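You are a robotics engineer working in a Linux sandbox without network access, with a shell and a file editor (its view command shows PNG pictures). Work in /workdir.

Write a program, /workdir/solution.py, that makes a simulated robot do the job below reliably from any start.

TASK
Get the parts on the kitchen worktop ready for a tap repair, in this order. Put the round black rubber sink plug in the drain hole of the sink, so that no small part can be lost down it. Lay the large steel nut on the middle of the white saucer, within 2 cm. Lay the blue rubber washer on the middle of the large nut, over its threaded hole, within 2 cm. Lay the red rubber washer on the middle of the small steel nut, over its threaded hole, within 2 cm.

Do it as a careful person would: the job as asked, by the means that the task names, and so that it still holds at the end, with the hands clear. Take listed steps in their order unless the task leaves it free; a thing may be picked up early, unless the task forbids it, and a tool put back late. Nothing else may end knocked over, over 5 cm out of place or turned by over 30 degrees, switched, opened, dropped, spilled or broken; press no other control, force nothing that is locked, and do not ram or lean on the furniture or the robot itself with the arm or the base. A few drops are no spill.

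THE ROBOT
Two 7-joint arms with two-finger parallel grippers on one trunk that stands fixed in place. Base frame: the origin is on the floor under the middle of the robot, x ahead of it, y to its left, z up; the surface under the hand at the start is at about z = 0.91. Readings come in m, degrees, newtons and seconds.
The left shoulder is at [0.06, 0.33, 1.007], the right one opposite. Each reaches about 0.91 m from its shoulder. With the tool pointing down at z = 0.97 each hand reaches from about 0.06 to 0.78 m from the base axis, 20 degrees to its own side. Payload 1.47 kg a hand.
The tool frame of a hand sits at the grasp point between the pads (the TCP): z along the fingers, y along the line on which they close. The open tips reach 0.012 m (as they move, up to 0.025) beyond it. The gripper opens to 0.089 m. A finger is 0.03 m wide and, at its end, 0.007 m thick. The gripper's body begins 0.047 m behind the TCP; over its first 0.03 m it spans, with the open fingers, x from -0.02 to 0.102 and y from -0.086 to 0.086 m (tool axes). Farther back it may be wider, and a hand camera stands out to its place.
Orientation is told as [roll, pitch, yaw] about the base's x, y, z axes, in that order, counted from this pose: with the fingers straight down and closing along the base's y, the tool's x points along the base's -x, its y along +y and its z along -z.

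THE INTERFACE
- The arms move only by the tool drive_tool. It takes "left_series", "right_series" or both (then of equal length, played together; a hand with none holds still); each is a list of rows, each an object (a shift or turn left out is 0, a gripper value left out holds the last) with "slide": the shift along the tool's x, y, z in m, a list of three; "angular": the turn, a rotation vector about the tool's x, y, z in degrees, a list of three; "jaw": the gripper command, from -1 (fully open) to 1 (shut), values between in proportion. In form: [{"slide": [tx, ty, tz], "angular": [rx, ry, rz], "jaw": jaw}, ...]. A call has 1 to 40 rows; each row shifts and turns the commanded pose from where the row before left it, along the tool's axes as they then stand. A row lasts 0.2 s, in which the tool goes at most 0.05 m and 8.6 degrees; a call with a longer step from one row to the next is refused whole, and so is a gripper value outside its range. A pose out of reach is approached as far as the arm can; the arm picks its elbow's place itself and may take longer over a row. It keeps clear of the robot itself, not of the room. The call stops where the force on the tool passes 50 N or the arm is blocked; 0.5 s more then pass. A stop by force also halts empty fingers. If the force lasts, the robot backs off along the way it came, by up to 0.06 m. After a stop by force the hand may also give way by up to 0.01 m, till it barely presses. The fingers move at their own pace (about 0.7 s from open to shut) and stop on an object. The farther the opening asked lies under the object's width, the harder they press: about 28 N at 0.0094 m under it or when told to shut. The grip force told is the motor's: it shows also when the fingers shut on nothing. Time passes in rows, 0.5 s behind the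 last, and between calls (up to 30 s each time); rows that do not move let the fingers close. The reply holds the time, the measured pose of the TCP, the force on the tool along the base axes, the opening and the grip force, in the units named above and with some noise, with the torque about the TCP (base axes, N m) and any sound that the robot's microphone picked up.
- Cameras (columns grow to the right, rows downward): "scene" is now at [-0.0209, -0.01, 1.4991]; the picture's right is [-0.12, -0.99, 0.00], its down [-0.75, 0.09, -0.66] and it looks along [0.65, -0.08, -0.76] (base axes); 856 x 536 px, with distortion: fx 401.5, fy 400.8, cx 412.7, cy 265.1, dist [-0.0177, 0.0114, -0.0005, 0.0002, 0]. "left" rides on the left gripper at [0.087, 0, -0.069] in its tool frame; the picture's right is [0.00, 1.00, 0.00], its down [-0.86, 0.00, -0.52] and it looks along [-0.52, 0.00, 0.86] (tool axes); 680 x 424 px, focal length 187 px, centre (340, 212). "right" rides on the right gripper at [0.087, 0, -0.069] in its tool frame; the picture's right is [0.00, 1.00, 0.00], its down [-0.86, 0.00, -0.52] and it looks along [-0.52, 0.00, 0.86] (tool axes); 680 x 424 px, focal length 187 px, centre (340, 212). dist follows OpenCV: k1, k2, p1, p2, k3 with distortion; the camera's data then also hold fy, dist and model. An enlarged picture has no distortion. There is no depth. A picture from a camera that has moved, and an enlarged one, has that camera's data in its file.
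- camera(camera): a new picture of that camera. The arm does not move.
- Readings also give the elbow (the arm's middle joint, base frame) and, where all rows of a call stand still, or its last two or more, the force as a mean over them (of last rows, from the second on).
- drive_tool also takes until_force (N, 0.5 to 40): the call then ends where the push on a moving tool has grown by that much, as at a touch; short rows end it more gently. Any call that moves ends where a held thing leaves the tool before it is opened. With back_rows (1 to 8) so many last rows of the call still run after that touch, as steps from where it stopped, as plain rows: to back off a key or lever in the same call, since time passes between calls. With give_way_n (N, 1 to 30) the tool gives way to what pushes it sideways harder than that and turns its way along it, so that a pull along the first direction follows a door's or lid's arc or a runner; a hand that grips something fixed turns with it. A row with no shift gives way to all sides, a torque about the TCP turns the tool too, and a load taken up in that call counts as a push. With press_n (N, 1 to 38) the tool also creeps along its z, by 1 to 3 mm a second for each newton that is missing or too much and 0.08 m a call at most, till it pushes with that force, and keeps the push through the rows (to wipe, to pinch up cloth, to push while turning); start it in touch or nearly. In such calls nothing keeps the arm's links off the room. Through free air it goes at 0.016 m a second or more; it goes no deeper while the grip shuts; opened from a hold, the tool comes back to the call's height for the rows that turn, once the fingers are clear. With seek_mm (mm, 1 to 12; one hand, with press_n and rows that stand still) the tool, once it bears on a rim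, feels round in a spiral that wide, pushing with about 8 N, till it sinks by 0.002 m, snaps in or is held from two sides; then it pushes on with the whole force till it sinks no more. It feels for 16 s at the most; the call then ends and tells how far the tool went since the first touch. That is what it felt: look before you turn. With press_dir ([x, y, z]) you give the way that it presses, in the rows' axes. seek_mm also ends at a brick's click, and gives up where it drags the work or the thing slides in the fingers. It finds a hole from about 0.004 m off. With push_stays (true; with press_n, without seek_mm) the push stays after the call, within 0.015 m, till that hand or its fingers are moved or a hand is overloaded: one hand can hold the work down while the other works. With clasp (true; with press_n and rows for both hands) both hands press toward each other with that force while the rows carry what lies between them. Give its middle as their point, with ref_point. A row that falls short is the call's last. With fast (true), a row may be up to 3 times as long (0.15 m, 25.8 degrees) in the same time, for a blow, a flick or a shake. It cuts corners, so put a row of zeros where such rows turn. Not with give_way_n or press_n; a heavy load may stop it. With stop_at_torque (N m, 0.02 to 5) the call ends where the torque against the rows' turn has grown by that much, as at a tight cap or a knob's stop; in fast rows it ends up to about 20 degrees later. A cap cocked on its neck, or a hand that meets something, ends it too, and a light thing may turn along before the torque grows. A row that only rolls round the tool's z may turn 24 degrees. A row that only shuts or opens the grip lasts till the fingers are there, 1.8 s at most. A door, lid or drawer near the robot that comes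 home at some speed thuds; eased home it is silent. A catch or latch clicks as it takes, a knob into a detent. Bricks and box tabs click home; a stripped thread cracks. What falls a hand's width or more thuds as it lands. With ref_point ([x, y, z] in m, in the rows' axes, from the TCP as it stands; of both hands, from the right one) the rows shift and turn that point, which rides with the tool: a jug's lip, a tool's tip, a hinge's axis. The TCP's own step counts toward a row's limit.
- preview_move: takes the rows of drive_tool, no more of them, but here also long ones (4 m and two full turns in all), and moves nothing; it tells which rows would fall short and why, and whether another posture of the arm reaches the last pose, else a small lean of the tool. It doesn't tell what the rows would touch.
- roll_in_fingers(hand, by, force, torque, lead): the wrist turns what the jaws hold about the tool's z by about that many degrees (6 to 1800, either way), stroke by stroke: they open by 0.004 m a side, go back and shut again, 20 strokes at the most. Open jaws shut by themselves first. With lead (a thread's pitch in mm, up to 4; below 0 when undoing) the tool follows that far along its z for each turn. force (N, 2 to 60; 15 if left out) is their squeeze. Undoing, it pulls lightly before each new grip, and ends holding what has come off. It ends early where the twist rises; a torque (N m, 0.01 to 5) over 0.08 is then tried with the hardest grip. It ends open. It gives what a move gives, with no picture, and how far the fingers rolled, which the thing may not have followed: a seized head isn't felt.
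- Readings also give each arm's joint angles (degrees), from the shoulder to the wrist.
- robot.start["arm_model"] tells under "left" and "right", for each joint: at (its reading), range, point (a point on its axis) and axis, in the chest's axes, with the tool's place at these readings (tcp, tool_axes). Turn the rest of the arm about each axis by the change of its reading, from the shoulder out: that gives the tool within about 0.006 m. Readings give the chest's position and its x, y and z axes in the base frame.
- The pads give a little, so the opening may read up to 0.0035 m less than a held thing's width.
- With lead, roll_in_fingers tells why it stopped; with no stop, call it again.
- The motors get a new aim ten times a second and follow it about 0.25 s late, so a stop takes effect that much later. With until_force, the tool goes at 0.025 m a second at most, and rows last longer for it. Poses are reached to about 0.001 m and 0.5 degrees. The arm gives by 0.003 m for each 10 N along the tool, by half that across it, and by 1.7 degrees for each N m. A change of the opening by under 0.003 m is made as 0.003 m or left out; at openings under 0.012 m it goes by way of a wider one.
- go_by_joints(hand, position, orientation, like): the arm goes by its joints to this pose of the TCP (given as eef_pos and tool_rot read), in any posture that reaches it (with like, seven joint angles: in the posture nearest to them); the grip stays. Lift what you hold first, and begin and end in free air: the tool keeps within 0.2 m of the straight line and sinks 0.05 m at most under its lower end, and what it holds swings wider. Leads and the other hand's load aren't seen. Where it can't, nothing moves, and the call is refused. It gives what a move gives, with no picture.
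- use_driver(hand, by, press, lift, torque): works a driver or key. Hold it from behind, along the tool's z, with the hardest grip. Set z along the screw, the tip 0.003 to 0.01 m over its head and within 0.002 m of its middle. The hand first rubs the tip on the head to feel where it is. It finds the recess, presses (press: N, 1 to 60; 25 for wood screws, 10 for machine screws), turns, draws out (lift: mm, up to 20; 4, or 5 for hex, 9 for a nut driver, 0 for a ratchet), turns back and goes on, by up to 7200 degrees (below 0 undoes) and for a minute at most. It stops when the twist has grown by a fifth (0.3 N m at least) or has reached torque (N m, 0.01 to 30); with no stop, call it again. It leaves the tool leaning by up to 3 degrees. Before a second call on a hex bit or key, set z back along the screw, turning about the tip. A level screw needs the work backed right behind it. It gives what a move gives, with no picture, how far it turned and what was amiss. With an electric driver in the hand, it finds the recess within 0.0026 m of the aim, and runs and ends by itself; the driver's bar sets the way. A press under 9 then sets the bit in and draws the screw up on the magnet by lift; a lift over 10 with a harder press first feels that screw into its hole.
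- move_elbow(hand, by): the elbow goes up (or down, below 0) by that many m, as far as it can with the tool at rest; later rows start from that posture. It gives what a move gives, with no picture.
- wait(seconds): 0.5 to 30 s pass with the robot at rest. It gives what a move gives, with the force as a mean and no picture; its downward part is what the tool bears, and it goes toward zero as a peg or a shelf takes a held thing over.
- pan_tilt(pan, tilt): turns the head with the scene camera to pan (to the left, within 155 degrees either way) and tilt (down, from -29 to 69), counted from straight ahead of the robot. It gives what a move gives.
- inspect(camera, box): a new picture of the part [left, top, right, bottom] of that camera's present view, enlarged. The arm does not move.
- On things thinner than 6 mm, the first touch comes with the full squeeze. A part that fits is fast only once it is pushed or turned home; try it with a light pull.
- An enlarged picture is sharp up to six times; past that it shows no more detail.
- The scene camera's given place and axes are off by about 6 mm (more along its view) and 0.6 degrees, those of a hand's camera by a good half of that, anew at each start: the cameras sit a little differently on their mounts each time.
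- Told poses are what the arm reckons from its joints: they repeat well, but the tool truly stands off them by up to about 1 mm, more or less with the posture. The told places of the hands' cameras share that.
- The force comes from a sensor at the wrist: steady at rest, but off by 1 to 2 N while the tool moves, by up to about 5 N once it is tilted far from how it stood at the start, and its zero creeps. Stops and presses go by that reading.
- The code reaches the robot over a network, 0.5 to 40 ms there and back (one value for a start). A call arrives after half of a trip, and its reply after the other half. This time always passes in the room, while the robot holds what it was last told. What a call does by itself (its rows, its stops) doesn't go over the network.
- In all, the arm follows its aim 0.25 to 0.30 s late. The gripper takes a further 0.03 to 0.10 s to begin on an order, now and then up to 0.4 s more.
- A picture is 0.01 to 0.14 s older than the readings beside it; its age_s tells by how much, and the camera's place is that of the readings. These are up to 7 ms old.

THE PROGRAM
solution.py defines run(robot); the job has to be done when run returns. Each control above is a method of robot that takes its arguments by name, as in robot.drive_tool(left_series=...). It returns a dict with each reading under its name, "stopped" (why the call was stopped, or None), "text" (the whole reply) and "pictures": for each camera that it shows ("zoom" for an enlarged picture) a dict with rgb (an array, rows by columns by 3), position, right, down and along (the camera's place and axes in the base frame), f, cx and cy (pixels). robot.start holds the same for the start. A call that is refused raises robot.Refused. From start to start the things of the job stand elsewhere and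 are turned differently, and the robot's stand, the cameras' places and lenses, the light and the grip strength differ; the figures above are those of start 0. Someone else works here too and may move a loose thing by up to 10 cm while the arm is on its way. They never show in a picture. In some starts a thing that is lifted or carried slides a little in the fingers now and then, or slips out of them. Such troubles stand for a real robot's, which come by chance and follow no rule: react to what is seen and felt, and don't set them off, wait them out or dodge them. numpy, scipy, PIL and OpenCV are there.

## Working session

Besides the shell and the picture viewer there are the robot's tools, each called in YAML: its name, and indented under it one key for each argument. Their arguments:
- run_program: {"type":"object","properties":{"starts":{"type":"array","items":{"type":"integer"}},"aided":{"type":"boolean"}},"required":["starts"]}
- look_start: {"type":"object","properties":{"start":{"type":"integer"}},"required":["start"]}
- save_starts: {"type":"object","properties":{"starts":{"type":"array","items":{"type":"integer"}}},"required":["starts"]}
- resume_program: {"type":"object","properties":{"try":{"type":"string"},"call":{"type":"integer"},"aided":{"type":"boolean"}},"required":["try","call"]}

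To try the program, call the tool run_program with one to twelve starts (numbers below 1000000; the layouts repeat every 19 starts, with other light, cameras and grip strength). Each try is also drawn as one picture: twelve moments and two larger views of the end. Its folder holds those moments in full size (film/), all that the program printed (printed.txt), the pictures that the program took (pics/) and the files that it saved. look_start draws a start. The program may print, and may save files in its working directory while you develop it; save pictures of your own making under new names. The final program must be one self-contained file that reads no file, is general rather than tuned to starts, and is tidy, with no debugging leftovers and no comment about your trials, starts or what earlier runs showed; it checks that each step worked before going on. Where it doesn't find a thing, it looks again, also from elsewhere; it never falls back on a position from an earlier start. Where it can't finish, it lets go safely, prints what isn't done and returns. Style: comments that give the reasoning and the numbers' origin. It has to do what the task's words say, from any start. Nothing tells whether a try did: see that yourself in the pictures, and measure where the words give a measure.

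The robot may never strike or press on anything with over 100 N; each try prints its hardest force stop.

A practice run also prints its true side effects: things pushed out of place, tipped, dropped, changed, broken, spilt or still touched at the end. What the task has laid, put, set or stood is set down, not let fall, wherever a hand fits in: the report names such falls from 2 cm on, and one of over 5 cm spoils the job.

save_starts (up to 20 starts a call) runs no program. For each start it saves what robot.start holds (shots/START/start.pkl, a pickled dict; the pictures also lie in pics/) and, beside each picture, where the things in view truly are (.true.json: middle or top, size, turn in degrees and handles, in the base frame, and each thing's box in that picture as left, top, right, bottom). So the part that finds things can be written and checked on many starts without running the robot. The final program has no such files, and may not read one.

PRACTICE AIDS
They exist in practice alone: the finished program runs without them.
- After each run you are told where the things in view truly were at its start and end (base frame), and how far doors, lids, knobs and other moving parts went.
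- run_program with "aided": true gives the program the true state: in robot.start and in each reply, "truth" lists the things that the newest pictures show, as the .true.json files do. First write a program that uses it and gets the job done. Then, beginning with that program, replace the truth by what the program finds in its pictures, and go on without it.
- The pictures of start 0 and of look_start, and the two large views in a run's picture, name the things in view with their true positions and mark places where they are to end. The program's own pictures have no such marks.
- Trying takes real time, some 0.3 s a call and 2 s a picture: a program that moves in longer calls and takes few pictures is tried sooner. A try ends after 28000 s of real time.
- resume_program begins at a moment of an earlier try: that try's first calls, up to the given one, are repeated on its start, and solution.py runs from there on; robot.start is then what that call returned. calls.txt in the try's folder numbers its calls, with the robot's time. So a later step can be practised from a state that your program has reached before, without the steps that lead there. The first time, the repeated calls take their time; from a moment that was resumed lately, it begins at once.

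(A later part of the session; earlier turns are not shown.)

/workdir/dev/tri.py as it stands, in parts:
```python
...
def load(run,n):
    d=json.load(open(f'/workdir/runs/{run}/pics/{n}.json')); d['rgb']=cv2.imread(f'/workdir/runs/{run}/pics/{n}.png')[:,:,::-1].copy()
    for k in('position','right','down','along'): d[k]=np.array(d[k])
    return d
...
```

```bash
cd /workdir && ls shots/18 shots/18/pics runs/006_start14/pics runs/007_start6/pics | head -120; cat dev/ortho.py dev/tri.py dev/tile.py; python3 -c "
import json;print(json.dumps(json.load(open('shots/18/pics/000_scene.true.json')))[:2500])"
```

```text
runs/006_start14/pics:
000_left.json
000_left.png
000_right.json
000_right.png
000_scene.json
000_scene.png
070_left.json
070_left.png
071_zoom.json
071_zoom.png
076_left.json
076_left.png
077_zoom.json
077_zoom.png
080_right.json
080_right.png
083_right.json
083_right.png
084_zoom.json
084_zoom.png
090_left.json
090_left.png
091_zoom.json
091_zoom.png
094_left.json
094_left.png
095_zoom.json
095_zoom.png
097_left.json
097_left.png
099_left.json
099_left.png
102_left.json
102_left.png
105_left.json
105_left.png
106_zoom.json
106_zoom.png
109_scene.json
109_scene.png
110_zoom.json
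110_zoom.png

runs/007_start6/pics:
000_left.json
000_left.png
000_right.json
000_right.png
000_scene.json
000_scene.png
005_right.json
005_right.png
008_right.json
008_right.png
009_zoom.json
009_zoom.png
015_right.json
015_right.png
016_zoom.json
016_zoom.png
018_right.json
018_right.png
020_right.json
020_right.png
021_zoom.json
021_zoom.png
025_right.json
025_right.png
028_right.json
028_right.png
029_zoom.json
029_zoom.png
033_right.json
033_right.png
034_zoom.json
034_zoom.png
039_right.json
039_right.png
040_zoom.json
040_zoom.png
043_right.json
043_right.png
045_right.json
045_right.png
046_zoom.json
046_zoom.png
049_right.json
049_right.png
053_right.json
053_right.png
054_zoom.json
054_zoom.png
057_right.json
057_right.png
058_zoom.json
058_zoom.png
064_right.json
064_right.png
065_zoom.json
065_zoom.png
067_right.json
067_right.png
069_right.json
069_right.png
070_zoom.json
070_zoom.png
074_right.json
074_right.png
077_right.json
077_right.png
078_zoom.json
078_zoom.png

shots/18:
pics
start.pkl

shots/18/pics:
000_left.json
import pickle,json,numpy as np,cv2
def project(pic,P):
    d=np.asarray(P,float)-np.array(pic['position']); z=d@np.array(pic['along'])
    x=d@np.array(pic['right'])/z; y=d@np.array(pic['down'])/z
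    if 'dist' in pic:
        k1,k2,p1,p2,k3=pic['dist']; r=x*x+y*y; g=1+k1*r+k2*r*r+k3*r**3
        x,y=x*g+2*p1*x*y+p2*(r+2*x*x), y*g+p1*(r+2*y*y)+2*p2*x*y
    u=pic['cx']+pic['f']*x; v=pic['cy']+pic.get('fy',pic['f'])*y
    return np.where(z>0,u,-1e4),np.where(z>0,v,-1e4)
def ray(pic,u,v):
    K=np.array([[pic['f'],0,pic['cx']],[0,pic.get('fy',pic['f']),pic['cy']],[0,0,1]])
    x,y=cv2.undistortPoints(np.array([[[u,v]]],float),K,np.array(pic.get('dist',[0,0,0,0,0]),float))[0,0]
    d=x*np.array(pic['right'])+y*np.array(pic['down'])+np.array(pic['along']); return np.array(pic['position']),d/np.linalg.norm(d)
def truth(i):
    T={}
    for c in ['scene','left','right']:
        for t in json.load(open(f'/workdir/shots/{i}/pics/000_{c}.true.json'))['things']: T[t['name']]=t
    return T
def start(i): return pickle.load(open(f'/workdir/shots/{i}/start.pkl','rb'))
if __name__=='__main__':
    acc=[]
    X,Y=np.meshgrid(np.arange(0.4,-0.4,-0.001),np.arange(0.4,-1.45,-0.001),indexing='ij')
    for i in range(19):
        o=truth(i)['sink outlet']['top']; pic=start(i)['pictures']['scene']
        u,v=project(pic,np.dstack([X+o[0],Y+o[1],0*X+0.912]))
        im=cv2.remap(pic['rgb'],u.astype('f4'),v.astype('f4'),cv2.INTER_LINEAR).astype('f4')
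        im[(u<0)|(u>855)|(v<0)|(v>535)]=np.nan
        acc.append(im)
    m=np.nan_to_num(np.nanmedian(acc,0)); m=(255*(m/255)**0.6).astype('u1')[:,:,::-1].copy()
    for x in np.arange(-0.3,0.4,0.1):
        r=int(round((0.4-x)*1000)); cv2.line(m,(0,r),(1850,r),(0,255,255),1); cv2.putText(m,f'{x:.1f}',(0,r),0,0.5,(0,255,255))
    for y in np.arange(-1.4,0.4,0.1):
        c=int(round((0.4-y)*1000)); cv2.line(m,(c,0),(c,800),(0,255,255),1); cv2.putText(m,f'{y:.1f}',(c,12),0,0.5,(0,255,255))
    cv2.imwrite('dev/t.png',m)
import sys; sys.path.insert(0,'/workdir/dev')
from ortho import *
def load(run,n):
    d=json.load(open(f'/workdir/runs/{run}/pics/{n}.json')); d['rgb']=cv2.imread(f'/workdir/runs/{run}/pics/{n}.png')[:,:,::-1].copy()
    for k in('position','right','down','along'): d[k]=np.array(d[k])
    return d
def tri(obs):
    A=np.zeros((3,3));b=np.zeros(3);rs=[ray(*o) for o in obs]
    for p,d in rs: M=np.eye(3)-np.outer(d,d);A+=M;b+=M@p
    X=np.linalg.solve(A,b);return X,[round(float(np.linalg.norm(np.cross(X-p,d))),4) for p,d in rs]
if __name__=='__main__':
    r='003_start4';k=680/640;o=np.array([0.525,0.645,0])
    def T(name,*obs):
        X,e=tri([(load(r,n),u*k,v*k) for n,u,v in obs]);print(name,(X-o).round(3),e)
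    T('spout tip',('017_left',107,311),('014_left',116,184),('032_left',410,57))
    T('spout root',('017_left',308,236),('014_left',308,156),('011_left',308,84))
    T('lever tip',('017_left',326,306),('011_left',328,47),('039_right',122,39),('005_left',522,235))
    T('socket tl',('014_left',356,31),('017_left',369,72),('020_left',452,75))
    T('socket br',('014_left',394,85),('017_left',408,122),('020_left',476,127),('039_right',466,77))
    T('cord bulge',('014_left',372,118),('017_left',381,165),('039_right',380,110),('011_left',390,55))
    T('tap foot',('014_left',322,197),('011_left',322,160),('026_left',264,128),('039_right',270,147))
    T('plug',('014_left',352,168),('011_left',361,129),('026_left',339,124),('039_right',326,158),('017_left',354,209))
    # wall cupboard corner on the left wall
    p=load('002_start0','007_scene');s=856/600
    for nm,(u,v) in {'cab corner':(1019-600,539-375),'cab b':(599,583-375),'splash front top':(890-600,539-375),'rail':(788-600,528-375)}.items():
        a,d=ray(p,u*s,v*s);print(nm,[( (a+d*(y+0.295-a[1])/d[1])-[0.525,0.295,0]).round(3) for y in(0.29,0.305)],d[2]/d[0])
    p=load('002_start0','005_scene')
    for nm,(u,v) in {'cab bottom':(295,582-375),'handle bottom':(265,580-375),'handle2':(328,579-375),'handle top':(262,465-375)}.items():
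        a,d=ray(p,u*s,v*s);print(nm,[( (a+d*(x+0.525-a[0])/d[0])-[0.525,0.295,0]).round(3) for x in(-0.06,-0.03,0,0.03)])
import sys,cv2,numpy as np
out=sys.argv[1]; cols=int(sys.argv[2]); w=int(sys.argv[3]); ims=[]
for f in sys.argv[4:]:
    im=cv2.imread(f); h=int(w*0.625); im=cv2.resize(im,(w,h),interpolation=cv2.INTER_AREA)
    cv2.putText(im,'/'.join(f.split('/')[-3::2])[:-4],(4,14),0,0.45,(0,255,255),1); ims.append(im)
while len(ims)%cols: ims.append(np.zeros_like(ims[0]))
cv2.imwrite(out,np.vstack([np.hstack(ims[i:i+cols]) for i in range(0,len(ims),cols)]))
{"time_s": 0.0, "things": [{"name": "sink plug", "centre": [0.711, 0.64, 0.925], "size": [0.054, 0.054, 0.026], "yaw": 126.0, "tilt": 0, "foot_top_z": [0.912, 0.938], "box": [415, 139, 425, 154]}, {"name": "sink outlet", "top": [0.525, 0.945, 0.767], "size": [0.024, 0.024], "yaw": -90.0}, {"name": "m sixteen nut", "centre": [0.369, 0.414, 0.916], "size": [0.029, 0.025, 0.013], "yaw": 80.0, "tilt": 0, "foot_top_z": [0.91, 0.923], "box": [387, 264, 403, 280]}, {"name": "saucer", "centre": [0.553, 0.377, 0.919], "size": [0.12, 0.12, 0.018], "yaw": 63.0, "tilt": 0, "foot_top_z": [0.91, 0.928], "box": [439, 205, 500, 246]}, {"name": "trap washer", "centre": [0.443, 0.339, 0.911], "size": [0.036, 0.034, 0.003], "yaw": 31.0, "tilt": 0, "foot_top_z": [0.91, 0.913], "box": [443, 262, 463, 277]}, {"name": "hose washer", "centre": [0.469, 0.097, 0.911], "size": [0.024, 0.023, 0.003], "yaw": 93.0, "tilt": 0, "foot_top_z": [0.91, 0.913], "box": [576, 321, 591, 334]}, {"name": "m ten nut", "centre": [0.54, 0.106, 0.914], "size": [0.018, 0.016, 0.008], "yaw": 86.0, "tilt": 0, "foot_top_z": [0.91, 0.918]}, {"name": "key tag", "centre": [0.412, 0.19, 0.911], "size": [0.032, 0.032, 0.003], "yaw": 0.0, "tilt": 0, "foot_top_z": [0.91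, 0.913], "box": [507, 314, 526, 329]}, {"name": "kettle lid", "centre": [0.661, -0.039, 1.136], "handles": [[0.658, -0.026, 1.158]], "moves": "turns", "axis": [0.98, 0.21, 0.0], "pivot": [0.669, -0.079, 1.135], "now": -0.0, "shut_open": [0.0, 82.0], "box": [769, 199, 820, 212]}, {"name": "kettle switch", "centre": [0.58, -0.107, 0.948], "handles": [[0.576, -0.11, 0.952]], "moves": "turns", "axis": [0.67, -0.74, 0.0], "pivot": [0.609, -0.081, 0.948], "now": 0.0, "shut_open": [0.0, 14.0], "box": [731, 316, 761, 343]}, {"name": "kettle", "centre": [0.666, -0.064, 1.03], "size": [0.206, 0.148, 0.208], "yaw": -78.0, "tilt": 0, "foot_top_z": [0.926, 1.134], "handles": [[0.684, -0.149, 1.049]], "box": [678, 205, 861, 324]}, {"name": "tap lever", "centre": [0.623, 0.626, 1.064], "handles": [[0.564, 0.626, 1.075]], "moves": "turns", "axis": [0.0, 1.0, 0.0], "pivot": [0.649, 0.626, 1.055], "now": -0.0, "shut_open": [0.0, 28.0], "box": [404, 98, 409, 115]}, {"name": "kettle base", "centre": [0.66, -0.035, 0.921], "size": [0.172, 0.172, 0.023], "yaw": -78.0, "tilt": 0, "foot_top_z": [0.91, 0.933], "box": [650, 293, 763, 337]}, {"name": "dishwasher start key", "centre": [0.248, 0.285, 0.815], "handles": [[0.245, 0.285, 0.815]], "moves": "slides", "axis": [1.0
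```

View /workdir/start0/pics/000_scene.png

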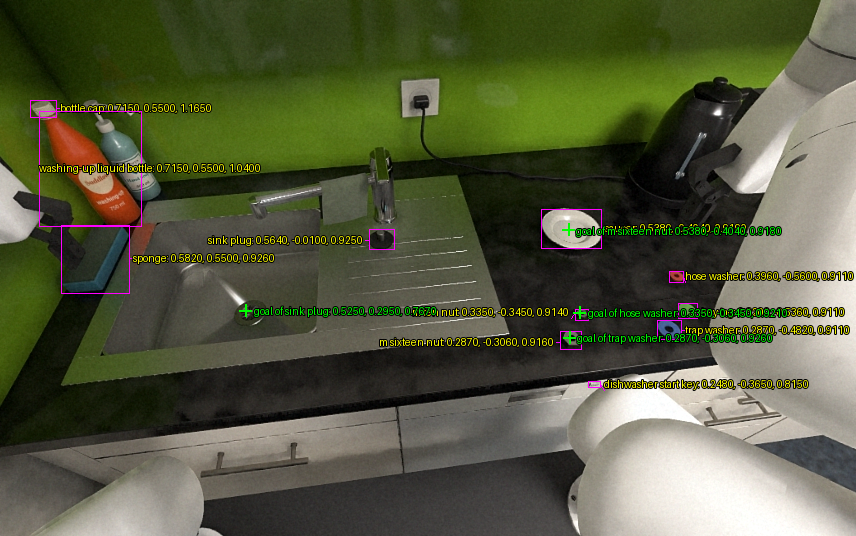

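```bash
cd /workdir && python3 dev/tile.py dev/t.png 3 600 runs/006_start14/pics/{071,077,084,091,095,106}_zoom.png runs/007_start6/pics/{009,016,021,029,034,040}_zoom.png
```

```text
(no output)
```

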